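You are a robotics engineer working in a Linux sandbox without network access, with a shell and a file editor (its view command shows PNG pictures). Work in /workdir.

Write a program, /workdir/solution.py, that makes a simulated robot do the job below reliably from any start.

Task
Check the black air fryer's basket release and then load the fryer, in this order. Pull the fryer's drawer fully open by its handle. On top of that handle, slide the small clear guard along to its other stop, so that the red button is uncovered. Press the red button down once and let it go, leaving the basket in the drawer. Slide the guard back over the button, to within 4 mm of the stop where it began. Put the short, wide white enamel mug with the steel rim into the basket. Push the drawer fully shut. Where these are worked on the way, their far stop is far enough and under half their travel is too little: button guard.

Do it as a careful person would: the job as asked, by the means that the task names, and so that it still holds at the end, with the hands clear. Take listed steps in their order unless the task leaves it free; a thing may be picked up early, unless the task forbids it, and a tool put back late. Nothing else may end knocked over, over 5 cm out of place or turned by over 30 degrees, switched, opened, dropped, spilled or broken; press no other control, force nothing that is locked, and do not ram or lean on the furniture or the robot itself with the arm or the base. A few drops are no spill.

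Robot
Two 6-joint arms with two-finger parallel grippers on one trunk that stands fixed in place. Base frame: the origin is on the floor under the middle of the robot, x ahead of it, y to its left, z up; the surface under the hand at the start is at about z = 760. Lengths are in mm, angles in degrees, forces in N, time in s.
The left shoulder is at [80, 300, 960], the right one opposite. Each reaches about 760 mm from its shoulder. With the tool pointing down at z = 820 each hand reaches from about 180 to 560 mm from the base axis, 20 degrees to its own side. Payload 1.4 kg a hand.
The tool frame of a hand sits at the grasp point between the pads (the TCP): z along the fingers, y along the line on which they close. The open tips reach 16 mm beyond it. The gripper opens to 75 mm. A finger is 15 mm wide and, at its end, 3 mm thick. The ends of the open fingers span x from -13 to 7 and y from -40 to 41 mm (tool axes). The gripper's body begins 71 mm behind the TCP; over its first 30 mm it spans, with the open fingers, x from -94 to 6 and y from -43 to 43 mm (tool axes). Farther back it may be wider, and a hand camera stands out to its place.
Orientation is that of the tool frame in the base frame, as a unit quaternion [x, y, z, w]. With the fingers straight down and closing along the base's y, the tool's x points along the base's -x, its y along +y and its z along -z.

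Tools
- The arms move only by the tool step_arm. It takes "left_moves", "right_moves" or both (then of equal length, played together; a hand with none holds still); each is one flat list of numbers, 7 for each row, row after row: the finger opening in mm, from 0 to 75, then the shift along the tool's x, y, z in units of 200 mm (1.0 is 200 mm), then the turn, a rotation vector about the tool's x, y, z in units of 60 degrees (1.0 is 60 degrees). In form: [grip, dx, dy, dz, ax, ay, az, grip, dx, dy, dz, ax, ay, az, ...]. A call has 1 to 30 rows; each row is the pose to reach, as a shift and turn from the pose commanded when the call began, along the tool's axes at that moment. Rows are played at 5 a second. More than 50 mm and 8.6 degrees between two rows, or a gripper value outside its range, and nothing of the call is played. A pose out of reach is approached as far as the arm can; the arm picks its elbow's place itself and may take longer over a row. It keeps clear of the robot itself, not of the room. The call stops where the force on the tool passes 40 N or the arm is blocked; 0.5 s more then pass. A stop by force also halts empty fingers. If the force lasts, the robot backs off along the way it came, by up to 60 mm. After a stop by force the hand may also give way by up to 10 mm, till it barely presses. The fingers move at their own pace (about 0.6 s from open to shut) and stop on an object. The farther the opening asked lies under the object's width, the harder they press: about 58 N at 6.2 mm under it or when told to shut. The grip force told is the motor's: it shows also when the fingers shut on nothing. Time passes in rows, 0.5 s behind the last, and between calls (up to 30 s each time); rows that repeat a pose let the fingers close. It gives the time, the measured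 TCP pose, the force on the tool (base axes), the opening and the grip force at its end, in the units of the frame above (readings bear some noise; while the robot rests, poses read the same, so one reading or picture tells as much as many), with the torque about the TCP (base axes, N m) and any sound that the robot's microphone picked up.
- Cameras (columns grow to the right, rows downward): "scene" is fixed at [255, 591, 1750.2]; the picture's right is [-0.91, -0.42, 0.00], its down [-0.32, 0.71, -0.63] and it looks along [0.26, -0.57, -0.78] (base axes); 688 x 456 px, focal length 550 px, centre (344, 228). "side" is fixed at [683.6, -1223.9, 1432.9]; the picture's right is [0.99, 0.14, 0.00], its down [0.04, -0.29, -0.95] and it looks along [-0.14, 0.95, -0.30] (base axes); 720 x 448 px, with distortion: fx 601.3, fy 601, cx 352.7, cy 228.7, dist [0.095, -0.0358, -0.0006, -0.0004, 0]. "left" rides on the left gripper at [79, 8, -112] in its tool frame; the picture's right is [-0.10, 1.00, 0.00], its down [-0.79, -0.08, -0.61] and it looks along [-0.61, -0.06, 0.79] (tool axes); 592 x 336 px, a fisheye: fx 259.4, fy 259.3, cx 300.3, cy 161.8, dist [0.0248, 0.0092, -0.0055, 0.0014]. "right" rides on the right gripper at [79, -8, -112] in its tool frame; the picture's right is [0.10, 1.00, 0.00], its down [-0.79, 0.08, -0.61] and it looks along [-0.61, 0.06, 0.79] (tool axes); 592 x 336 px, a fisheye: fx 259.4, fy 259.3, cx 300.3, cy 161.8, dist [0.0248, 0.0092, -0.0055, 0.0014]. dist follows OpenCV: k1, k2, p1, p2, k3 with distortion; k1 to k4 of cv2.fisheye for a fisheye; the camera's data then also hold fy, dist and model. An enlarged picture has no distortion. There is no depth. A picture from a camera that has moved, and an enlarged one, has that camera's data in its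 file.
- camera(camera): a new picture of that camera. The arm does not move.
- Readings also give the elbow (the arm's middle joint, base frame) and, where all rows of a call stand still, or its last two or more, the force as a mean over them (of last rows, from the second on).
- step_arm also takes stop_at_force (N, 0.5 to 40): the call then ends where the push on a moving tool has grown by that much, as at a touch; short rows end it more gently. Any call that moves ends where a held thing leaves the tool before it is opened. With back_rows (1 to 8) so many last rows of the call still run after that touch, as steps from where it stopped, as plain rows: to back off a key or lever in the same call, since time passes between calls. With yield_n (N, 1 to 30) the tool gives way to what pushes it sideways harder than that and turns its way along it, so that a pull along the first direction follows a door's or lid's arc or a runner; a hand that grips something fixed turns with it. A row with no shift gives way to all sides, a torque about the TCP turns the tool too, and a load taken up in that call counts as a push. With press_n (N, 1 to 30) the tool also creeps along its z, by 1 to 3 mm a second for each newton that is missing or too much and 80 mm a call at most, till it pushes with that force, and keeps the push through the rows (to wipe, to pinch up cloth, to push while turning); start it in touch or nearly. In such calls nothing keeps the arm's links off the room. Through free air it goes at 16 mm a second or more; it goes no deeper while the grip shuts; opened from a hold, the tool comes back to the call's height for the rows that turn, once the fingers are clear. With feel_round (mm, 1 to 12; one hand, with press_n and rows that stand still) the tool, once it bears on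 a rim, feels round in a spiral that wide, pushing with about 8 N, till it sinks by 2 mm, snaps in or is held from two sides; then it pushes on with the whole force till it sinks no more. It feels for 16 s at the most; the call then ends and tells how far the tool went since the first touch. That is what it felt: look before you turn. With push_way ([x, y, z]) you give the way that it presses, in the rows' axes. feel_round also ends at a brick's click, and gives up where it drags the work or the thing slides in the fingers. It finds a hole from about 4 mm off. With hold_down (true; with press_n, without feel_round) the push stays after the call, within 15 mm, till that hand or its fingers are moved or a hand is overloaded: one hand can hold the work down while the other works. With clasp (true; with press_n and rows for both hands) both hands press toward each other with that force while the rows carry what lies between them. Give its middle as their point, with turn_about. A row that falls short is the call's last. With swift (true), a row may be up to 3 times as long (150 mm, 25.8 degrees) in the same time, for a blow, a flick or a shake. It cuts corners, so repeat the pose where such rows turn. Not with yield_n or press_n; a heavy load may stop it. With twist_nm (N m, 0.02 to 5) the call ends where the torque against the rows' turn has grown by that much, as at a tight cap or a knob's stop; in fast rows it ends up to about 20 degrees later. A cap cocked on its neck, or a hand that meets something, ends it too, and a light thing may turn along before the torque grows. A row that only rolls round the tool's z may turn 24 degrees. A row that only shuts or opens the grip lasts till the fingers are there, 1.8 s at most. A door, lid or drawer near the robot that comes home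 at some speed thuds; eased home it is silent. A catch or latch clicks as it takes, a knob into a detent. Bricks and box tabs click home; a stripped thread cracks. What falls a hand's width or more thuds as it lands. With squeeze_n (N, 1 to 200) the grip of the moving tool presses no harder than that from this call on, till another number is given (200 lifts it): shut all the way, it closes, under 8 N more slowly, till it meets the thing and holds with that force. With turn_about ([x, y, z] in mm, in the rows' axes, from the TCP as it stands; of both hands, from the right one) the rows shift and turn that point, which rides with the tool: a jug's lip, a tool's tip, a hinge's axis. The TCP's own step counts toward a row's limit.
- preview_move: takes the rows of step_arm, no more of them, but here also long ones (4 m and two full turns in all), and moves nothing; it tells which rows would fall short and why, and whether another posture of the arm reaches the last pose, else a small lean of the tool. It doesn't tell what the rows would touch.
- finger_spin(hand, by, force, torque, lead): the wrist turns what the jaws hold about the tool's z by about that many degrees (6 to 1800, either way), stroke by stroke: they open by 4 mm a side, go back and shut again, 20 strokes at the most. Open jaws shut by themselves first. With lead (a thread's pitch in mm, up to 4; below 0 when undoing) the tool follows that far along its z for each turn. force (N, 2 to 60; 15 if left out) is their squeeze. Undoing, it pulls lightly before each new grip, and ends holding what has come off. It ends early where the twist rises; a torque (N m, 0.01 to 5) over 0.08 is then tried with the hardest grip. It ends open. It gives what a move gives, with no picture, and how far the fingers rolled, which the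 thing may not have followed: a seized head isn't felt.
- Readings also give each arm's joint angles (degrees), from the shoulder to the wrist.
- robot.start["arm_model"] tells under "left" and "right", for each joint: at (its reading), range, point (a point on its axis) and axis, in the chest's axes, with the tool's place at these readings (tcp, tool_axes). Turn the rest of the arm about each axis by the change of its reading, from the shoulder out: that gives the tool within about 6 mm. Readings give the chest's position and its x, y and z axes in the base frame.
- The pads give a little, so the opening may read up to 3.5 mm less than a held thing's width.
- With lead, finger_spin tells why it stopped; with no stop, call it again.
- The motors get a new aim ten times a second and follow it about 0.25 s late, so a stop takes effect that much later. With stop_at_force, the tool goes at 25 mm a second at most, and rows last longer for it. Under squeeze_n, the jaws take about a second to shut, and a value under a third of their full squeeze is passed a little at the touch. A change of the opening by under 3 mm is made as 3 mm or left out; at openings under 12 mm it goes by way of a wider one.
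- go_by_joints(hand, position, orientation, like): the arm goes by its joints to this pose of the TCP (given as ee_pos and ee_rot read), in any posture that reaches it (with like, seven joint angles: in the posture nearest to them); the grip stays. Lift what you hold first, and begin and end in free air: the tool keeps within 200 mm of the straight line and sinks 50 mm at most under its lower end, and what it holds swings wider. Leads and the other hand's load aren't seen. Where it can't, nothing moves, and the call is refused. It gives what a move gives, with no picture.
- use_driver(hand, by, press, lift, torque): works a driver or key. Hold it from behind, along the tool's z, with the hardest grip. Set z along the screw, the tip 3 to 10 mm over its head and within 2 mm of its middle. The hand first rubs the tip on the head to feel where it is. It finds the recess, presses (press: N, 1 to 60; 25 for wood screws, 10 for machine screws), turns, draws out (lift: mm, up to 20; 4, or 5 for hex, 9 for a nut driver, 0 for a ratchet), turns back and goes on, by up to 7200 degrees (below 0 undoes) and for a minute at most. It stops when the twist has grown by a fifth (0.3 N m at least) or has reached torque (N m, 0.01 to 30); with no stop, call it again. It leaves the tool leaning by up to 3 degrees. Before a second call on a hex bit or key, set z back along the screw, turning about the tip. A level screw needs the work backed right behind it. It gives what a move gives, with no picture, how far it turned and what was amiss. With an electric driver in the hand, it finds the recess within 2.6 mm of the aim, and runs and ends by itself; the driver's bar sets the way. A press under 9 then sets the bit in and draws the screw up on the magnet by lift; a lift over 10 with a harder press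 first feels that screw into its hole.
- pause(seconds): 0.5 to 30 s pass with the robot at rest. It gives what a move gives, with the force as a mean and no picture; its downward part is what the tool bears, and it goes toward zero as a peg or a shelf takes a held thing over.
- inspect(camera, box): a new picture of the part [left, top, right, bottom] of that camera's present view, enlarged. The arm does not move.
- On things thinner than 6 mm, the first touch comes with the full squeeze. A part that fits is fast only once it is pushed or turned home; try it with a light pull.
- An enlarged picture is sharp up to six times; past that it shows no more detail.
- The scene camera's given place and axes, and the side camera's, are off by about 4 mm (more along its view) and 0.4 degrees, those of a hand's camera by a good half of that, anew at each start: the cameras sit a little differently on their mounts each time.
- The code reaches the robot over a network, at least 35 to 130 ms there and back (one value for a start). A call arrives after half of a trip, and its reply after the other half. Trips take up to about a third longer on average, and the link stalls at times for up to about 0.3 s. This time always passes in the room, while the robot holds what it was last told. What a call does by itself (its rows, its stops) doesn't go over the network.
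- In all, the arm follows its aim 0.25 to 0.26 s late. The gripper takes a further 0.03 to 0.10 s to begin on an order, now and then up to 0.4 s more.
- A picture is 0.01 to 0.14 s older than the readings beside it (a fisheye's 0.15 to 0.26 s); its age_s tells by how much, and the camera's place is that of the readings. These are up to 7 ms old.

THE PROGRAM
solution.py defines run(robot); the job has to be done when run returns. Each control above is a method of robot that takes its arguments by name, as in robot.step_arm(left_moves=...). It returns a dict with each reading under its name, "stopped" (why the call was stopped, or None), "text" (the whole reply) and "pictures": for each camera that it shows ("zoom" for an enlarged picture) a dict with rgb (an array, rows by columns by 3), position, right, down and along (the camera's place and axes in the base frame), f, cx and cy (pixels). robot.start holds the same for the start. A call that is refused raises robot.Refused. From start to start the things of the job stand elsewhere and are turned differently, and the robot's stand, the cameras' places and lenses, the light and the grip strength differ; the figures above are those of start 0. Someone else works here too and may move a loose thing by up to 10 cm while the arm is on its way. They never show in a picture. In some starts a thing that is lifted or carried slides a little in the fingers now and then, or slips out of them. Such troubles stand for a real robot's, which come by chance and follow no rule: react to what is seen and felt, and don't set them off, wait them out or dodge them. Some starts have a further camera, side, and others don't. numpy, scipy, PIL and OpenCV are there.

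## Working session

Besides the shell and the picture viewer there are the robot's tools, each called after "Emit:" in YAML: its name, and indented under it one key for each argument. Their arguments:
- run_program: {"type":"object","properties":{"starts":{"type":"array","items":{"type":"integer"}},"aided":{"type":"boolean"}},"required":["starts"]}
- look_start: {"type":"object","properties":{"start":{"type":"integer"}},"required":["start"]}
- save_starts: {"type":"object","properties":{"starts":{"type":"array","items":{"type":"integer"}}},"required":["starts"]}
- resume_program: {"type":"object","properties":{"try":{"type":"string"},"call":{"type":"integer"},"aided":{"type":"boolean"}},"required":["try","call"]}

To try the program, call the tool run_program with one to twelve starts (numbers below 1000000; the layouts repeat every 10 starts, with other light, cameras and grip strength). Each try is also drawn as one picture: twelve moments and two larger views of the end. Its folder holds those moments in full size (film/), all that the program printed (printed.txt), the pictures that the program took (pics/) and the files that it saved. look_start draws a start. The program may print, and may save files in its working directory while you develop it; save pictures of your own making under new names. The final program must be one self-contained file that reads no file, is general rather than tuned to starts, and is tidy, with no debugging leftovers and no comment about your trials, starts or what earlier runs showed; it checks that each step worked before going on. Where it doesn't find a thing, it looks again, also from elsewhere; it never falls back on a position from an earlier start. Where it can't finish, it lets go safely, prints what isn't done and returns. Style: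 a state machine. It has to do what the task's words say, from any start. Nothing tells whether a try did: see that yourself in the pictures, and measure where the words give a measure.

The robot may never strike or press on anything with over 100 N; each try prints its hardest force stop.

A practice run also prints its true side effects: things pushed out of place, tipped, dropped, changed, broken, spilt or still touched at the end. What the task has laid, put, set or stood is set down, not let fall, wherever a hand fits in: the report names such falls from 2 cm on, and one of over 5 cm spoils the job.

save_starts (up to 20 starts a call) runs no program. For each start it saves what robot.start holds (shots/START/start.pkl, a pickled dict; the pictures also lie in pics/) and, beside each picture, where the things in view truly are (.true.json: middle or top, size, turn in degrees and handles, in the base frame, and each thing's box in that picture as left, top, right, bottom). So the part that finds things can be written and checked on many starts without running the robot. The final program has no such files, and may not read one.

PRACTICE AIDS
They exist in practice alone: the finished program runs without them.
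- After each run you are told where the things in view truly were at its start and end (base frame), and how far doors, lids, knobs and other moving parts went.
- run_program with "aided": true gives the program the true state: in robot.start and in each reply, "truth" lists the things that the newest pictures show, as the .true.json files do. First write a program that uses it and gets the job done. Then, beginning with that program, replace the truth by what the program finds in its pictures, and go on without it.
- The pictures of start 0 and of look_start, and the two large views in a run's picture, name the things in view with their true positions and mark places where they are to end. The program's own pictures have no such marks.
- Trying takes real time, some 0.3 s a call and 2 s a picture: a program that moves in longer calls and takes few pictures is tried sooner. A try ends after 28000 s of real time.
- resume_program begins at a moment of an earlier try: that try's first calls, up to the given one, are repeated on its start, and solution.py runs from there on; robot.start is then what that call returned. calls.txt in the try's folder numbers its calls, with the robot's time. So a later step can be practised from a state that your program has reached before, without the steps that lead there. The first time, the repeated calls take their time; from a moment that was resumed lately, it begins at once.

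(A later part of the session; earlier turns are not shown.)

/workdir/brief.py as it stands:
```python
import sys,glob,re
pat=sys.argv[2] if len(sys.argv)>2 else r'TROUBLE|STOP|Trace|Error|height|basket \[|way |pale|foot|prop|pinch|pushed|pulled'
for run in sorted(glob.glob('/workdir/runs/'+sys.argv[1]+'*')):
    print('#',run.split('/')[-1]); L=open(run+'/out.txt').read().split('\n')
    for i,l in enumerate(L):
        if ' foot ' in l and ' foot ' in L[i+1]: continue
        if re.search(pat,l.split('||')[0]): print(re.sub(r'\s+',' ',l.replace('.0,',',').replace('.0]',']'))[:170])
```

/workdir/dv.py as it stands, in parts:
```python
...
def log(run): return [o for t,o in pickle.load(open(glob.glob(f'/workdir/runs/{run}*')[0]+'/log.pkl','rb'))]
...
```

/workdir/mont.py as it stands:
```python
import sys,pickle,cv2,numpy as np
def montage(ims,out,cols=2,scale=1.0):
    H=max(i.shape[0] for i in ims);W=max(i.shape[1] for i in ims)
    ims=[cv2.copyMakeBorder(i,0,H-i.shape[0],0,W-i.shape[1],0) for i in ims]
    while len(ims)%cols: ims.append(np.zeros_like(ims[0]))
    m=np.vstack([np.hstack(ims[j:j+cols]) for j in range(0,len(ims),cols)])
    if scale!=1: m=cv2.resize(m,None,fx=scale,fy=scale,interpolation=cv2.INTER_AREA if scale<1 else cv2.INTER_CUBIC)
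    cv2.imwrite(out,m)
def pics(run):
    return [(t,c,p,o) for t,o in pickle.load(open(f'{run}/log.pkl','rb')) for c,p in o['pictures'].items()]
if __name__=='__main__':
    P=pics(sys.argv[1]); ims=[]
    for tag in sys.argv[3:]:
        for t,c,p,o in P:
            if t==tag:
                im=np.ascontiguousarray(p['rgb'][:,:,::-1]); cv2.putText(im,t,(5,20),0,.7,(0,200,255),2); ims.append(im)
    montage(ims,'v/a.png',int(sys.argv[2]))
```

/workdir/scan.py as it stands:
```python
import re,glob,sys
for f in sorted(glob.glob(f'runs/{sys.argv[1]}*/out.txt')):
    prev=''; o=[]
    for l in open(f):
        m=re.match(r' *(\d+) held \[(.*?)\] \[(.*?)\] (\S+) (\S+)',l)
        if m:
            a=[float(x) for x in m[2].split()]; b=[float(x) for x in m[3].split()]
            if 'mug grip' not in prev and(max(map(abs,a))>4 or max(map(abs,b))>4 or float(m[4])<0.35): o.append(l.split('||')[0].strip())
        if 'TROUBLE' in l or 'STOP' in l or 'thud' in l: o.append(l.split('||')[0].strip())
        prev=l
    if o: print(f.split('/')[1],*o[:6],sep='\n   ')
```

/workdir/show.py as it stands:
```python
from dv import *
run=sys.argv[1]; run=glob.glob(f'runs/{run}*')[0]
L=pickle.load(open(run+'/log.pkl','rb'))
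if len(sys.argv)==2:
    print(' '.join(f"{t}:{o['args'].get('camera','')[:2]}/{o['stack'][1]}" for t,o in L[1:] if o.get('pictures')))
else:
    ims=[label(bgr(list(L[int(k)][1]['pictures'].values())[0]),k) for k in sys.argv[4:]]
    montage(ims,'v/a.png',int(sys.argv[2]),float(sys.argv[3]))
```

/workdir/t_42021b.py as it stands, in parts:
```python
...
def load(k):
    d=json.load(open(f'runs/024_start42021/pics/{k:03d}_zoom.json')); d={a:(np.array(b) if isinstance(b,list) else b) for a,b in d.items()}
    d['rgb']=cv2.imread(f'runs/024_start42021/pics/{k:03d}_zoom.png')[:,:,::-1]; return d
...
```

Emit:
run_program:
  starts: [110011,120023,130035,140047,150059,160060]

```text
start 110011: the program ran to its end; ended at 381 s after 319 calls; force stops 0; side effects: none; picture: runs/027_start110011/film.png
truly, at the start (base frame, mm): air fryer drawer middle [696.0, 165.0, 864.0], slid to 0.0 (shut 0.0, open 235.0); button guard middle [628.0, 118.0, 956.0], slid to 0.0 (shut 0.0, open 22.0); basket release button middle [629.0, 119.0, 950.0], slid to -0.0 (shut 0.0, open 5.0); enamel mug middle [459.0, -97.0, 799.0], turned 42.0 degrees; butcher paper sheet middle [590.0, -366.0, 760.0], its own corners [[572.0, -217.0, 760.0], [470.0, -456.0, 761.0], [609.0, -515.0, 761.0], [710.0, -276.0, 760.0]], 100% lying open; tape dispenser middle [634.0, 438.0, 801.0], turned 43.0 degrees; narrow heat tape roll middle [645.0, 453.0, 824.0], turned 43.0 degrees; tape drum middle [647.0, 450.0, 825.0], turned to -0.0 degrees (shut 0.0, open 360.0); tumbler lid middle [592.0, -62.0, 768.0], turned -70.0 degrees; oven glove middle [342.0, 621.0, 774.0], turned -86.0 degrees; seam tape middle [725.0, -185.0, 806.0], turned -55.0 degrees; air fryer timer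 dial middle [683.0, 156.0, 1045.0], turned to 0.0 degrees (shut 0.0, open 300.0); steel tumbler middle [739.0, -131.0, 802.0], turned -63.0 degrees; air fryer middle [763.0, 212.0, 912.0], turned -145.0 degrees; tumbler transfer paper middle [745.0, -133.0, 806.0], its own corners [[684.0, -183.0, 838.0], [700.0, -201.0, 806.0], [831.0, -128.0, 812.0], [813.0, -106.0, 839.0]], 30% lying open; air fryer temperature dial middle [727.0, 185.0, 1066.0], turned to 0.0 degrees (shut 0.0, open 240.0)
truly, at the end (base frame, mm): air fryer drawer middle [696.0, 165.0, 864.0], slid to 0.0 (shut 0.0, open 235.0); button guard middle [628.0, 118.0, 956.0], slid to 0.0 (shut 0.0, open 22.0); basket release button middle [629.0, 118.0, 950.0], slid to -0.0 (shut 0.0, open 5.0); enamel mug middle [776.0, 228.0, 847.0], turned 37.0 degrees; air fryer basket top [760.0, 210.0, 807.0], turned -145.0 degrees; oven glove middle [342.0, 621.0, 774.0], turned -86.0 degrees; narrow heat tape roll middle [645.0, 453.0, 824.0], turned 43.0 degrees; tape drum middle [647.0, 450.0, 825.0], turned to -0.0 degrees (shut 0.0, open 360.0); air fryer timer dial middle [683.0, 156.0, 1045.0], turned to 0.0 degrees (shut 0.0, open 300.0); basket catch middle [670.0, 147.0, 941.0], slid to -0.0 (shut 0.0, open 12.0); tape dispenser middle [634.0, 438.0, 801.0], turned 43.0 degrees; air fryer temperature dial middle [727.0, 185.0, 1066.0], turned to 0.0 degrees (shut 0.0, open 240.0)
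truly, parts that move: air fryer drawer slides from 0 (shut) to 235 (open) mm: 0 at the start, 0 to 235 on the way, 0 at the end; button guard slides from 0 (shut) to 22 (open) mm: 0 at the start, 0 to 22 on the way, 0 at the end; basket release button slides from 0 (shut) to 5 (open) mm: -0 at the start, -0 to 5 on the way, -0 at the end; tape drum turns from 0 (shut) to 360 (open) degrees: -0 at the start, -0 to -0 on the way, -0 at the end; air fryer timer dial turns from 0 (shut) to 300 (open) degrees: 0 at the start, 0 to 0 on the way, 0 at the end; air fryer temperature dial turns from 0 (shut) to 240 (open) degrees: 0 at the start, 0 to 0 on the way, 0 at the end; green silicone wrap hasp turns from 0 (shut) to -80 (open) degrees: 128 at the start, 128 to 128 on the way, 128 at the end; basket catch slides from 0 (shut) to 12 (open) mm: -0 at the start, -0 to 12.5 on the way, -0 at the end

start 120023: the program ran to its end; ended at 323 s after 288 calls; force stops 0; side effects: none; picture: runs/027_start120023/film.png
truly, at the start (base frame, mm): air fryer drawer middle [646.0, 165.0, 864.0], slid to 0.0 (shut 0.0, open 235.0); button guard middle [578.0, 118.0, 956.0], slid to 0.0 (shut 0.0, open 22.0); basket release button middle [579.0, 119.0, 950.0], slid to -0.0 (shut 0.0, open 5.0); enamel mug middle [331.0, -221.0, 799.0], turned 35.0 degrees; butcher paper sheet middle [540.0, -366.0, 760.0], its own corners [[522.0, -217.0, 760.0], [420.0, -456.0, 761.0], [559.0, -515.0, 761.0], [660.0, -276.0, 760.0]], 100% lying open; tape dispenser middle [584.0, 438.0, 801.0], turned 43.0 degrees; tape drum middle [597.0, 450.0, 825.0], turned to -0.0 degrees (shut 0.0, open 360.0); narrow heat tape roll middle [595.0, 453.0, 824.0], turned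 43.0 degrees; tumbler lid middle [542.0, -62.0, 768.0], turned -70.0 degrees; seam tape middle [675.0, -185.0, 806.0], turned -55.0 degrees; air fryer timer dial middle [633.0, 156.0, 1045.0], turned to 0.0 degrees (shut 0.0, open 300.0); steel tumbler middle [689.0, -131.0, 802.0], turned -63.0 degrees; air fryer middle [713.0, 212.0, 912.0], turned -145.0 degrees; tumbler transfer paper middle [695.0, -133.0, 806.0], its own corners [[634.0, -183.0, 838.0], [650.0, -201.0, 806.0], [781.0, -128.0, 812.0], [763.0, -106.0, 839.0]], 30% lying open; green silicone wrap hook bar middle [725.0, -266.0, 764.0], turned 95.0 degrees; air fryer temperature dial middle [677.0, 185.0, 1066.0], turned to 0.0 degrees (shut 0.0, open 240.0)
truly, at the end (base frame, mm): air fryer drawer middle [646.0, 165.0, 864.0], slid to 0.0 (shut 0.0, open 235.0); button guard middle [578.0, 118.0, 956.0], slid to 0.0 (shut 0.0, open 22.0); basket release button middle [579.0, 118.0, 950.0], slid to -0.0 (shut 0.0, open 5.0); enamel mug middle [728.0, 227.0, 847.0], turned 35.0 degrees; air fryer basket top [710.0, 210.0, 807.0], turned -145.0 degrees; air fryer timer dial middle [633.0, 156.0, 1045.0], turned to 0.0 degrees (shut 0.0, open 300.0); tape drum middle [597.0, 450.0, 825.0], turned to -0.0 degrees (shut 0.0, open 360.0); narrow heat tape roll middle [595.0, 453.0, 824.0], turned 43.0 degrees; basket catch middle [620.0, 147.0, 941.0], slid to -0.0 (shut 0.0, open 12.0); tape dispenser middle [584.0, 438.0, 801.0], turned 43.0 degrees; air fryer temperature dial middle [677.0, 185.0, 1066.0], turned to 0.0 degrees (shut 0.0, open 240.0); oven glove middle [292.0, 621.0, 774.0], turned -86.0 degrees; butcher paper sheet middle [540.0, -366.0, 760.0], its own corners [[522.0, -217.0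, 760.0], [420.0, -456.0, 761.0], [559.0, -515.0, 761.0], [660.0, -276.0, 760.0]], 100% lying open; air fryer middle [713.0, 212.0, 912.0], turned -145.0 degrees; trivet middle [580.0, -620.0, 769.0], turned -85.0 degrees; fryer basket middle [710.0, 210.0, 866.0], turned -145.0 degrees
truly, parts that move: air fryer drawer slides from 0 (shut) to 235 (open) mm: 0 at the start, 0 to 235 on the way, 0 at the end; button guard slides from 0 (shut) to 22 (open) mm: 0 at the start, 0 to 22 on the way, 0 at the end; basket release button slides from 0 (shut) to 5 (open) mm: -0 at the start, -0 to 5 on the way, -0 at the end; tape drum turns from 0 (shut) to 360 (open) degrees: -0 at the start, -0 to -0 on the way, -0 at the end; air fryer timer dial turns from 0 (shut) to 300 (open) degrees: 0 at the start, 0 to 0 on the way, 0 at the end; air fryer temperature dial turns from 0 (shut) to 240 (open) degrees: 0 at the start, 0 to 0 on the way, 0 at the end; basket catch slides from 0 (shut) to 12 (open) mm: -0 at the start, -0 to 12.5 on the way, -0 at the end; green silicone wrap hasp turns from 0 (shut) to -80 (open) degrees: 128 at the start, 128 to 128 on the way, 128 at the end

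start 130035: the program ran to its end; ended at 331 s after 304 calls; force stops 0; side effects: none; picture: runs/027_start130035/film.png
truly, at the start (base frame, mm): air fryer drawer middle [646.0, 115.0, 864.0], slid to 0.0 (shut 0.0, open 235.0); button guard middle [578.0, 68.0, 956.0], slid to 0.0 (shut 0.0, open 22.0); basket release button middle [579.0, 69.0, 950.0], slid to -0.0 (shut 0.0, open 5.0); enamel mug middle [380.0, -175.0, 799.0], turned 117.0 degrees; butcher paper sheet middle [540.0, -416.0, 760.0], its own corners [[522.0, -267.0, 760.0], [420.0, -506.0, 761.0], [559.0, -565.0, 761.0], [660.0, -326.0, 760.0]], 100% lying open; tape dispenser middle [584.0, 388.0, 801.0], turned 43.0 degrees; narrow heat tape roll middle [595.0, 403.0, 824.0], turned 43.0 degrees; tape drum middle [597.0, 400.0, 825.0], turned to -0.0 degrees (shut 0.0, open 360.0); tumbler lid middle [542.0, -112.0, 768.0], turned -70.0 degrees; seam tape middle [675.0, -235.0, 806.0], turned -55.0 degrees; steel tumbler middle [689.0, -181.0, 802.0], turned -63.0 degrees; oven glove middle [292.0, 571.0, 774.0], turned -86.0 degrees; tumbler transfer paper middle [695.0, -183.0, 806.0], its own corners [[634.0, -233.0, 838.0], [650.0, -251.0, 806.0], [781.0, -178.0, 812.0], [763.0, -156.0, 839.0]], 30% lying open; fryer basket middle [710.0, 160.0, 866.0], turned -145.0 degrees; air fryer timer dial middle [633.0, 106.0, 1045.0], turned to 0.0 degrees (shut 0.0, open 300.0); green silicone wrap middle [716.0, -201.0, 762.0], its own corners [[780.0, -301.0, 766.0], [764.0, -92.0, 766.0], [652.0, -100.0, 766.0], [669.0, -310.0, 766.0]], 100% lying open
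truly, at the end (base frame, mm): air fryer drawer middle [646.0, 115.0, 864.0], slid to 0.0 (shut 0.0, open 235.0); button guard middle [578.0, 68.0, 956.0], slid to 0.0 (shut 0.0, open 22.0); basket release button middle [579.0, 68.0, 950.0], slid to -0.0 (shut 0.0, open 5.0); enamel mug middle [712.0, 186.0, 847.0], turned 137.0 degrees; air fryer basket top [710.0, 160.0, 807.0], turned -145.0 degrees; narrow heat tape roll middle [595.0, 403.0, 824.0], turned 43.0 degrees; tape drum middle [597.0, 400.0, 825.0], turned to -0.0 degrees (shut 0.0, open 360.0); oven glove middle [292.0, 571.0, 774.0], turned -86.0 degrees; tape dispenser middle [584.0, 388.0, 801.0], turned 43.0 degrees; air fryer timer dial middle [633.0, 106.0, 1045.0], turned to 0.0 degrees (shut 0.0, open 300.0); basket catch middle [619.0, 97.0, 941.0], slid to -0.0 (shut 0.0, open 12.0); air fryer temperature dial middle [677.0, 135.0, 1066.0], turned to 0.0 degrees (shut 0.0, open 240.0); butcher paper sheet middle [540.0, -416.0, 760.0], its own corners [[522.0, -267.0, 760.0], [420.0, -506.0, 761.0], [559.0, -565.0, 761.0], [660.0, -326.0, 760.0]], 100% lying open; air fryer middle [712.0, 162.0, 912.0], turned -145.0 degrees
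truly, parts that move: air fryer drawer slides from 0 (shut) to 235 (open) mm: 0 at the start, 0 to 235 on the way, 0 at the end; button guard slides from 0 (shut) to 22 (open) mm: 0 at the start, 0 to 22 on the way, 0 at the end; basket release button slides from 0 (shut) to 5 (open) mm: -0 at the start, -0 to 5 on the way, -0 at the end; tape drum turns from 0 (shut) to 360 (open) degrees: -0 at the start, -0 to -0 on the way, -0 at the end; air fryer timer dial turns from 0 (shut) to 300 (open) degrees: 0 at the start, 0 to 0 on the way, 0 at the end; green silicone wrap hasp turns from 0 (shut) to -80 (open) degrees: 128 at the start, 128 to 128 on the way, 128 at the end; air fryer temperature dial turns from 0 (shut) to 240 (open) degrees: 0 at the start, 0 to 0 on the way, 0 at the end; basket catch slides from 0 (shut) to 12 (open) mm: -0 at the start, -0 to 12.5 on the way, -0 at the end

start 140047: the program ran to its end; ended at 352 s after 323 calls; force stops 1, the hardest at 40 N; side effects: none; picture: runs/027_start140047/film.png
truly, at the start (base frame, mm): air fryer drawer middle [696.0, 165.0, 864.0], slid to 0.0 (shut 0.0, open 235.0); button guard middle [628.0, 118.0, 956.0], slid to 0.0 (shut 0.0, open 22.0); basket release button middle [629.0, 119.0, 950.0], slid to -0.0 (shut 0.0, open 5.0); enamel mug middle [409.0, -181.0, 799.0], turned -108.0 degrees; butcher paper sheet middle [590.0, -366.0, 760.0], its own corners [[572.0, -217.0, 760.0], [470.0, -456.0, 761.0], [609.0, -515.0, 761.0], [710.0, -276.0, 760.0]], 100% lying open; tape dispenser middle [634.0, 438.0, 801.0], turned 43.0 degrees; narrow heat tape roll middle [645.0, 453.0, 824.0], turned 43.0 degrees; tape drum middle [647.0, 450.0, 825.0], turned to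 -0.0 degrees (shut 0.0, open 360.0); tumbler lid middle [592.0, -62.0, 768.0], turned -70.0 degrees; oven glove middle [342.0, 621.0, 774.0], turned -86.0 degrees; seam tape middle [725.0, -185.0, 806.0], turned -55.0 degrees; air fryer timer dial middle [683.0, 156.0, 1045.0], turned to 0.0 degrees (shut 0.0, open 300.0); fryer basket middle [760.0, 210.0, 866.0], turned -145.0 degrees; steel tumbler middle [739.0, -131.0, 802.0], turned -63.0 degrees; air fryer middle [763.0, 212.0, 912.0], turned -145.0 degrees; air fryer temperature dial middle [727.0, 185.0, 1066.0], turned to 0.0 degrees (shut 0.0, open 240.0)
truly, at the end (base frame, mm): air fryer drawer middle [696.0, 165.0, 864.0], slid to 0.0 (shut 0.0, open 235.0); button guard middle [628.0, 118.0, 956.0], slid to 0.0 (shut 0.0, open 22.0); basket release button middle [629.0, 118.0, 950.0], slid to -0.0 (shut 0.0, open 5.0); enamel mug middle [774.0, 225.0, 847.0], turned -70.0 degrees; air fryer basket top [760.0, 210.0, 807.0], turned -145.0 degrees; oven glove middle [342.0, 621.0, 774.0], turned -86.0 degrees; narrow heat tape roll middle [645.0, 453.0, 824.0], turned 43.0 degrees; tape drum middle [647.0, 450.0, 825.0], turned to -0.0 degrees (shut 0.0, open 360.0); air fryer timer dial middle [683.0, 156.0, 1045.0], turned to 0.0 degrees (shut 0.0, open 300.0); basket catch middle [669.0, 147.0, 941.0], slid to -0.0 (shut 0.0, open 12.0); tape dispenser middle [634.0, 438.0, 801.0], turned 43.0 degrees; air fryer temperature dial middle [727.0, 185.0, 1066.0], turned to 0.0 degrees (shut 0.0, open 240.0)
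truly, parts that move: air fryer drawer slides from 0 (shut) to 235 (open) mm: 0 at the start, 0 to 235 on the way, 0 at the end; button guard slides from 0 (shut) to 22 (open) mm: 0 at the start, 0 to 22 on the way, 0 at the end; basket release button slides from 0 (shut) to 5 (open) mm: -0 at the start, -0 to 4.9 on the way, -0 at the end; tape drum turns from 0 (shut) to 360 (open) degrees: -0 at the start, -0 to -0 on the way, -0 at the end; air fryer timer dial turns from 0 (shut) to 300 (open) degrees: 0 at the start, 0 to 0 on the way, 0 at the end; air fryer temperature dial turns from 0 (shut) to 240 (open) degrees: 0 at the start, 0 to 0 on the way, 0 at the end; green silicone wrap hasp turns from 0 (shut) to -80 (open) degrees: 128 at the start, 128 to 128 on the way, 128 at the end; basket catch slides from 0 (shut) to 12 (open) mm: -0 at the start, -0 to 12.2 on the way, -0 at the end

start 150059: the program ran to its end; ended at 320 s after 289 calls; force stops 0; side effects: none; picture: runs/027_start150059/film.png
truly, at the start (base frame, mm): air fryer drawer middle [696.0, 215.0, 864.0], slid to 0.0 (shut 0.0, open 235.0); button guard middle [628.0, 168.0, 956.0], slid to 0.0 (shut 0.0, open 22.0); basket release button middle [629.0, 169.0, 950.0], slid to -0.0 (shut 0.0, open 5.0); enamel mug middle [392.0, -163.0, 799.0], turned -159.0 degrees; butcher paper sheet middle [590.0, -316.0, 760.0], its own corners [[572.0, -167.0, 760.0], [470.0, -406.0, 761.0], [609.0, -465.0, 761.0], [710.0, -226.0, 760.0]], 100% lying open; tape dispenser middle [634.0, 488.0, 801.0], turned 43.0 degrees; tape drum middle [647.0, 500.0, 825.0], turned to -0.0 degrees (shut 0.0, open 360.0); narrow heat tape roll middle [645.0, 503.0, 824.0], turned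 43.0 degrees; air fryer timer dial middle [683.0, 206.0, 1045.0], turned to 0.0 degrees (shut 0.0, open 300.0); tumbler lid middle [592.0, -12.0, 768.0], turned -70.0 degrees; trivet middle [630.0, -570.0, 769.0], turned -85.0 degrees; seam tape middle [725.0, -135.0, 806.0], turned -55.0 degrees; air fryer middle [763.0, 262.0, 912.0], turned -145.0 degrees; air fryer temperature dial middle [727.0, 235.0, 1066.0], turned to 0.0 degrees (shut 0.0, open 240.0); oven glove middle [342.0, 671.0, 774.0], turned -86.0 degrees; steel tumbler middle [739.0, -81.0, 802.0], turned -63.0 degrees
truly, at the end (base frame, mm): air fryer drawer middle [696.0, 215.0, 864.0], slid to 0.0 (shut 0.0, open 235.0); button guard middle [628.0, 168.0, 956.0], slid to 0.0 (shut 0.0, open 22.0); basket release button middle [629.0, 168.0, 950.0], slid to -0.0 (shut 0.0, open 5.0); enamel mug middle [740.0, 254.0, 847.0], turned -163.0 degrees; air fryer basket top [760.0, 260.0, 807.0], turned -145.0 degrees; air fryer timer dial middle [683.0, 206.0, 1045.0], turned to 0.0 degrees (shut 0.0, open 300.0); basket catch middle [670.0, 197.0, 941.0], slid to -0.0 (shut 0.0, open 12.0); air fryer temperature dial middle [727.0, 235.0, 1066.0], turned to 0.0 degrees (shut 0.0, open 240.0); tape drum middle [647.0, 500.0, 825.0], turned to -0.0 degrees (shut 0.0, open 360.0); narrow heat tape roll middle [645.0, 503.0, 824.0], turned 43.0 degrees; tape dispenser middle [634.0, 488.0, 801.0], turned 43.0 degrees; oven glove middle [342.0, 671.0, 774.0], turned -86.0 degrees
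truly, parts that move: air fryer drawer slides from 0 (shut) to 235 (open) mm: 0 at the start, 0 to 235 on the way, 0 at the end; button guard slides from 0 (shut) to 22 (open) mm: 0 at the start, 0 to 22 on the way, 0 at the end; basket release button slides from 0 (shut) to 5 (open) mm: -0 at the start, -0 to 5 on the way, -0 at the end; tape drum turns from 0 (shut) to 360 (open) degrees: -0 at the start, -0 to -0 on the way, -0 at the end; air fryer timer dial turns from 0 (shut) to 300 (open) degrees: 0 at the start, 0 to 0 on the way, 0 at the end; air fryer temperature dial turns from 0 (shut) to 240 (open) degrees: 0 at the start, 0 to 0 on the way, 0 at the end; green silicone wrap hasp turns from 0 (shut) to -80 (open) degrees: 128 at the start, 128 to 128 on the way, 128 at the end; basket catch slides from 0 (shut) to 12 (open) mm: -0 at the start, -0 to 12.5 on the way, -0 at the end

start 160060: the program ran to its end; ended at 336 s after 276 calls; force stops 0; side effects: none; picture: runs/027_start160060/film.png
truly, at the start (base frame, mm): air fryer drawer middle [696.0, 115.0, 864.0], slid to 0.0 (shut 0.0, open 235.0); button guard middle [628.0, 68.0, 956.0], slid to 0.0 (shut 0.0, open 22.0); basket release button middle [629.0, 69.0, 950.0], slid to -0.0 (shut 0.0, open 5.0); enamel mug middle [286.0, -230.0, 799.0], turned -27.0 degrees; butcher paper sheet middle [590.0, -416.0, 760.0], its own corners [[572.0, -267.0, 760.0], [470.0, -506.0, 761.0], [609.0, -565.0, 761.0], [710.0, -326.0, 760.0]], 100% lying open; tape dispenser middle [634.0, 388.0, 801.0], turned 43.0 degrees; narrow heat tape roll middle [645.0, 403.0, 824.0], turned 43.0 degrees; tape drum middle [647.0, 400.0, 825.0], turned to -0.0 degrees (shut 0.0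, open 360.0); tumbler lid middle [592.0, -112.0, 768.0], turned -70.0 degrees; oven glove middle [342.0, 571.0, 774.0], turned -86.0 degrees; seam tape middle [725.0, -235.0, 806.0], turned -55.0 degrees; steel tumbler middle [739.0, -181.0, 802.0], turned -63.0 degrees; tumbler transfer paper middle [745.0, -183.0, 806.0], its own corners [[684.0, -233.0, 838.0], [700.0, -251.0, 806.0], [831.0, -178.0, 812.0], [813.0, -156.0, 839.0]], 30% lying open; air fryer timer dial middle [683.0, 106.0, 1045.0], turned to 0.0 degrees (shut 0.0, open 300.0); fryer basket middle [760.0, 160.0, 866.0], turned -145.0 degrees; green silicone wrap hook bar middle [775.0, -316.0, 764.0], turned 95.0 degrees
truly, at the end (base frame, mm): air fryer drawer middle [696.0, 115.0, 864.0], slid to 0.0 (shut 0.0, open 235.0); button guard middle [628.0, 68.0, 956.0], slid to 0.0 (shut 0.0, open 22.0); basket release button middle [629.0, 69.0, 950.0], slid to -0.0 (shut 0.0, open 5.0); enamel mug middle [747.0, 153.0, 847.0], turned -22.0 degrees; air fryer basket top [760.0, 160.0, 807.0], turned -145.0 degrees; oven glove middle [342.0, 571.0, 774.0], turned -86.0 degrees; narrow heat tape roll middle [645.0, 403.0, 824.0], turned 43.0 degrees; tape drum middle [647.0, 400.0, 825.0], turned to -0.0 degrees (shut 0.0, open 360.0); tape dispenser middle [634.0, 388.0, 801.0], turned 43.0 degrees; air fryer timer dial middle [683.0, 106.0, 1045.0], turned to 0.0 degrees (shut 0.0, open 300.0); basket catch middle [670.0, 97.0, 941.0], slid to -0.0 (shut 0.0, open 12.0); butcher paper sheet middle [590.0, -416.0, 760.0], its own corners [[572.0, -267.0, 760.0], [470.0, -506.0, 761.0], [609.0, -565.0, 761.0], [710.0, -326.0, 760.0]], 100% lying open; air fryer temperature dial middle [727.0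, 135.0, 1066.0], turned to 0.0 degrees (shut 0.0, open 240.0)
truly, parts that move: air fryer drawer slides from 0 (shut) to 235 (open) mm: 0 at the start, 0 to 235 on the way, 0 at the end; button guard slides from 0 (shut) to 22 (open) mm: 0 at the start, 0 to 22 on the way, 0 at the end; basket release button slides from 0 (shut) to 5 (open) mm: -0 at the start, -0 to 5 on the way, -0 at the end; tape drum turns from 0 (shut) to 360 (open) degrees: -0 at the start, -0 to -0 on the way, -0 at the end; air fryer timer dial turns from 0 (shut) to 300 (open) degrees: 0 at the start, 0 to 0 on the way, 0 at the end; air fryer temperature dial turns from 0 (shut) to 240 (open) degrees: 0 at the start, 0 to 0 on the way, 0 at the end; green silicone wrap hasp turns from 0 (shut) to -80 (open) degrees: 128 at the start, 128 to 128 on the way, 128 at the end; basket catch slides from 0 (shut) to 12 (open) mm: -0 at the start, -0 to 12.5 on the way, -0 at the end
```

```bash
cd /workdir && python3 scan.py 027; python3 brief.py 027 'TROUBLE|STOP|pale|carry|basket \['; grep -n -B12 -A14 STOP runs/027_start140047/out.txt | cut -c1-200
```

```text
027_start110011
   245 held [-0.1 -1.2  6. ] [0.4 0.  0. ] 0.43 4.00 [ -6.8  39.3 -18.1]
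   248 held [ 0.   0.9 -7. ] [-0.9 -0.7 -0. ] 0.50 4.00 [ -3.4  39.3 -11.9]
027_start140047
   287 STOP stopped in row 1 (left hand): the force on the tool passed its limit at 40 N (the readings are from after the stop); the commanded pose is now the measured one
# 027_start110011
248 carry (24.51 24.51 24.83) 8.97
251 basket [ 2.4 6.6 -16.3] [0.7 2.4 0. ] 0.37
287 pale 5224.00
# 027_start120023
222 carry (27.34 28 28) 2.04
225 basket [ 7. 10.7 -10.7] [0.7 0. 0. ] 0.36
256 pale 4840.00
# 027_start130035
243 carry (24.75 28 28) 7.03
246 basket [ 1.6 -7.6 -8.4] [ 0.7 -1.6 0. ] 0.38
272 pale 4128.00
# 027_start140047
259 carry (28 28 28) 2.63
262 basket [-2.2 4.2 -8.8] [ 0.7 0.6 -0. ] 0.41
287 STOP stopped in row 1 (left hand): the force on the tool passed its limit at 40 N (the readings are from after the stop); the commanded pose is now the measured one
290 pale 4508.00
# 027_start150059
224 carry (28 28 28) 4.77
227 basket [ 4.8 6.9 -4.1] [ 1.6 -1.4 -0. ] 0.36
256 pale 5116.00
# 027_start160060
211 carry (28 28 28) 2.20
214 basket [ -2.8 0.6 -12.4] [ 3.1 -2.2 0. ] 0.52
244 pale 3952.00
101-259 held [ 2.2  0.7 -0.7] [0.1 0.2 0. ] 0.56 4.60 [-4.6 39.2 -5.1]
102-259 way 20.30 [544.5  82.5 875.5] -54.70 [179.   16.  -73.5]
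103-259 carry (28 28 28) 2.63
104-261 held [-1.6 -0.6  0.8] [ 0. -1.  0.] 0.52 4.60 [-3.3 39.2 -6.5]
105-262 basket [-2.2  4.2 -8.8] [ 0.7  0.6 -0. ] 0.41
106-262 way 20.03 [545.4  81.4 874.5] -54.11 [179.   16.  -73.5]
107-282 held [-0.3 -0.1 -0.3] [ 0.4 -0.6 -0. ] 0.62 4.60 [-2.9 39.2 -6.3]
108-282 foot 21.77 -4.08 [ 4.1 -0.8  0.2]
109-283 foot 11.40 -6.48 [-4.3  1.3 -1.9]
110-284 foot 2.51 -8.53 [ 5.4 -1.8 -0.1]
111-285 foot 1.19 -7.73 [ 5.2 -1.2  0.4]
112-286 foot -0.80 -7.83 [11.5 -4.3  2. ]
113:287 STOP stopped in row 1 (left hand): the force on the tool passed its limit at 40 N (the readings are from after the stop); the commanded pose is now the measured one
114-288 == check_basket
115-290 pale 4508.00
116-292 == shut_drawer
117-296 button right [-3.7 -3.8 -7. ]
118-297 sight [ 5.4  0.5 -2.1] [-4.3 -0.7  2.9] 0.90
119-301 grasp 35.50
120-316 SOUND heard: click
121-317 pushed True [0.3 1.9 2.6] 7.62 [-14.   -9.2   1.2]
```

```bash
cd /workdir && cat dv.py | head -40; python3 - <<'E'
import pickle,numpy as np
L=[o for t,o in pickle.load(open('runs/027_start140047/log.pkl','rb'))]
for k in range(280,291):
    o=L[k]; print(k,o['stack'][1:4],o.get('left_ee_pos'),o.get('left_ft_force'),o.get('left_torque'),o.get('left_width'),o.get('left_gripper_force'),o.get('clock'))
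print(L[287]['text'])
E
grep -n -i 'stop' runs/027_start140047/calls.txt | head; ls runs/027_start140047 runs/027_start140047/film
```

```text
import glob,pickle,sys,json,time
for _f in sorted(glob.glob('/workdir/src/[a-y]_*.py')): exec(compile(open(_f).read(),_f,'exec'))
from mont import montage,pics
np.set_printoptions(precision=2,suppress=True,linewidth=200)
F35=turn([0,0,35])
BTN=[[629,69],[629,119],[629,169],[579,119],[579,119],[579,69],[579,119],[629,119],[579,119],[629,169]]
MUGS=[(286,-230,-27),(459,-97,42),(281,-230,-98),(331,-221,35),(354,-318,98),(380,-175,117),(343,-131,21),(409,-181,-108),(243,-164,146),(392,-163,-159)]
def mugtrue(i):
    x,y,a=MUGS[i%10]; a=np.radians(a); return np.array([x-14.5*np.cos(a),y-14.5*np.sin(a)])
def starts():
    for i in sorted(int(d.split('/')[-1]) for d in glob.glob('/workdir/shots/*')):
        yield i,pickle.load(open(f'/workdir/shots/{i}/start.pkl','rb'))
def bgr(p): return np.ascontiguousarray(p['rgb'][:,:,::-1]).copy()
def dots(im,px,c=(0,255,0),r=1):
    for q in np.atleast_2d(px):
        if np.all(np.abs(q)<1e4): cv2.circle(im,(int(q[0]),int(q[1])),r,c,-1)
    return im
def label(im,t): cv2.putText(im,str(t),(5,20),0,.6,(0,200,255),2); return im
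def log(run): return [o for t,o in pickle.load(open(glob.glob(f'/workdir/runs/{run}*')[0]+'/log.pkl','rb'))]
def pic_of(L,k): return list(L[k]['pictures'].values())[0]
def reading(L,k,h):
    while h+'_ee_pos' not in L[k]: k-=1
    return Pose(L[k][h+'_ee_pos'],Rotation.from_quat(L[k][h+'_ee_rot']).as_matrix())
def rectify(p,o,a,b,ra,rb,s,grid=10,gain=1):
    A,B=np.meshgrid(np.arange(ra[0],ra[1],1/s),np.arange(rb[1],rb[0],-1/s))
    uv=project(p,o+A[...,None]*a+B[...,None]*b).astype(np.float32)-.5
    im=cv2.remap(bgr(p),uv[...,0],uv[...,1],cv2.INTER_CUBIC); im=(255*(im/255.)**(1/gain)).astype(np.uint8)
    for x in range(int(np.ceil(ra[0]/grid))*grid,int(ra[1]),grid):
        px=int((x-ra[0])*s); im[:,px]=im[:,px]*.6+np.array([0,100,0]); cv2.putText(im,str(x),(px+1,10),0,.35,(0,255,255),1)
    for y in range(int(np.ceil(rb[0]/grid))*grid,int(rb[1]),grid):
        py=min(int((rb[1]-y)*s),im.shape[0]-1); im[py]=im[py]*.6+np.array([0,100,0]); cv2.putText(im,str(y),(1,py-1),0,.35,(0,255,255),1)
    return im
280 ['follow', 'push', 'settle'] [541.2, 85.0, 908.8] [4.1, -0.8, 0.2] [-0.06, 0.1, 0.03] 4.6 51.7 293.3
281 ['sight_held', 'set_down', 'load_mug'] None None None None None None
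282 ['follow', 'push', 'set_down'] [540.5, 85.1, 898.4] [-4.3, 1.3, -1.9] [-0.03, 0.09, 0.03] 4.6 51.0 294.6
283 ['follow', 'push', 'set_down'] [540.3, 84.9, 889.5] [5.4, -1.8, -0.1] [0.01, 0.14, 0.02] 4.6 50.8 295.6
284 ['follow', 'push', 'set_down'] [540.6, 84.8, 888.3] [5.2, -1.2, 0.4] [-0.03, 0.11, 0.03] 4.6 51.1 296.4
285 ['follow', 'push', 'set_down'] [541.4, 84.9, 886.2] [11.5, -4.3, 2.0] [0.06, 0.15, 0.01] 4.6 51.2 297.1
286 ['fingers', 'set_down', 'load_mug'] [541.5, 84.3, 887.0] [8.9, -2.7, 1.3] [0.09, 0.03, -0.01] 22.2 0.0 298.3
287 ['follow', 'move', 'load_mug'] [538.0, 91.4, 1063.0] [-11.4, 1.9, -5.6] [0.03, -0.08, 0.08] 23.6 0.0 301.9
288 ['follow', 'move', 'come_over'] [480.0, 122.3, 1042.9] [10.5, -3.7, 6.1] [-0.04, 0.05, -0.07] 23.6 0.0 303.4
289 ['check_basket', 'run', 'run'] None None None None None None
290 ['follow', 'travel', 'come_over'] [339.3, 348.1, 1044.8] [6.3, 0.2, 4.1] [-0.02, -0.06, -0.03] 23.6 0.1 306.3
clock: 301.9
left_ee_pos: [538.0, 91.4, 1063.0]
left_ee_rot: [0.417, 0.841, -0.167, 0.303]
left_ft_force: [-11.4, 1.9, -5.6]
left_torque: [0.03, -0.08, 0.08]
left_width: 23.6
left_gripper_force: 0.0
left_joint angles: [18.5, 43.6, 0.0, 29.7, 72.4, 67.2, -27.1]
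left_elbow: [250.7, 236.2, 1151.0]
right_ee_pos: [260.8, -499.6, 1044.8]
right_ee_rot: [0.379, 0.919, -0.041, 0.096]
right_ft_force: [0.1, 0.4, -0.6]
right_torque: [-0.02, 0.02, -0.03]
right_width: 50.2
right_gripper_force: 0.1
right_joint angles: [-44.7, 2.7, 0.0, 86.0, 79.3, 90.3, 0.1]
right_elbow: [83.1, -323.0, 1224.0]
left joints allow a turn about the tool's z of: [90.0, -150.0]
chest position: [-0.1, -0.1, 960.0]
chest axes: [[1.0, 0.0, 0.0], [0.0, 1.0, 0.0], [0.0, 0.0, 1.0]]
stops so far: 1, the hardest at 40 N
runs/027_start140047:
calls.txt
film
film.png
log.pkl
out.txt
pics
printed.txt
solution.py

runs/027_start140047/film:
00_0s.png
01_12s.png
02_35s.png
03_49s.png
04_76s.png
05_99s.png
06_123s.png
07_156s.png
08_193s.png
09_227s.png
10_283s.png
11_352s.png
```

```bash
cd /workdir && python3 - <<'E'
import pickle,numpy as np
L=[o for t,o in pickle.load(open('runs/027_start140047/log.pkl','rb'))]
print(L[286]['text']); print(L[286]['args'])
print(L[285]['text'])
E
python3 show.py 027_start140047 3 0.7 261 281 289
```

```text
clock: 298.3
left_ee_pos: [541.5, 84.3, 887.0]
left_ee_rot: [0.431, 0.879, -0.117, 0.167]
left_ft_force: [8.9, -2.7, 1.3]
left_mean force: [-2.1, 1.37, 2.29]
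left_torque: [0.09, 0.03, -0.01]
left_width: 22.2
left_gripper_force: 0.0
left_joint angles: [21.7, 54.8, 0.0, 45.6, 61.0, 75.4, -28.1]
left_elbow: [279.0, 212.8, 1111.9]
right_ee_pos: [260.8, -499.7, 1044.8]
right_ee_rot: [0.38, 0.919, -0.042, 0.096]
right_ft_force: [0.4, 0.8, 0.0]
right_mean force: [1.26, -0.43, 0.23]
right_torque: [0.0, 0.0, 0.0]
right_width: 50.2
right_gripper_force: 0.1
right_joint angles: [-44.7, 2.7, 0.0, 86.0, 79.3, 90.3, 0.1]
right_elbow: [83.1, -323.0, 1224.0]
left joints allow a turn about the tool's z of: [90.0, -150.0]
chest position: [-0.1, -0.1, 960.0]
chest axes: [[1.0, 0.0, 0.0], [0.0, 1.0, 0.0], [0.0, 0.0, 1.0]]
stops so far: 1, the hardest at 40 N
stopped in row 1 (left hand): the force on the tool passed its limit at 40 N (the readings are from after the stop); the commanded pose is now the measured one
{'left_moves': [24.0, 0.0, 0.0, 0.0, 0.0, 0.0, 0.0, 24.0, 0.0, 0.0, 0.0, 0.0, 0.0, 0.0, 24.0, 0.0, 0.0, 0.0, 0.0, 0.0, 0.0, 24.0, 0.0, 0.0, 0.0, 0.0, 0.0, 0.0]}
clock: 297.1
left_ee_pos: [541.4, 84.9, 886.2]
left_ee_rot: [0.432, 0.879, -0.114, 0.166]
left_ft_force: [11.5, -4.3, 2.0]
left_torque: [0.06, 0.15, 0.01]
left_width: 4.6
left_gripper_force: 51.2
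left_joint angles: [21.8, 54.8, 0.0, 45.7, 61.0, 75.6, -28.2]
left_elbow: [278.9, 212.0, 1112.0]
right_ee_pos: [260.8, -499.6, 1044.9]
right_ee_rot: [0.38, 0.919, -0.042, 0.096]
right_ft_force: [1.1, -1.7, 0.8]
right_torque: [-0.03, -0.01, 0.02]
right_width: 50.2
right_gripper_force: 0.0
right_joint angles: [-44.7, 2.7, 0.0, 86.0, 79.3, 90.3, 0.1]
right_elbow: [83.1, -323.0, 1224.0]
left joints allow a turn about the tool's z of: [90.0, -150.0]
chest position: [-0.1, -0.1, 960.0]
chest axes: [[1.0, 0.0, 0.0], [0.0, 1.0, 0.0], [0.0, 0.0, 1.0]]
```

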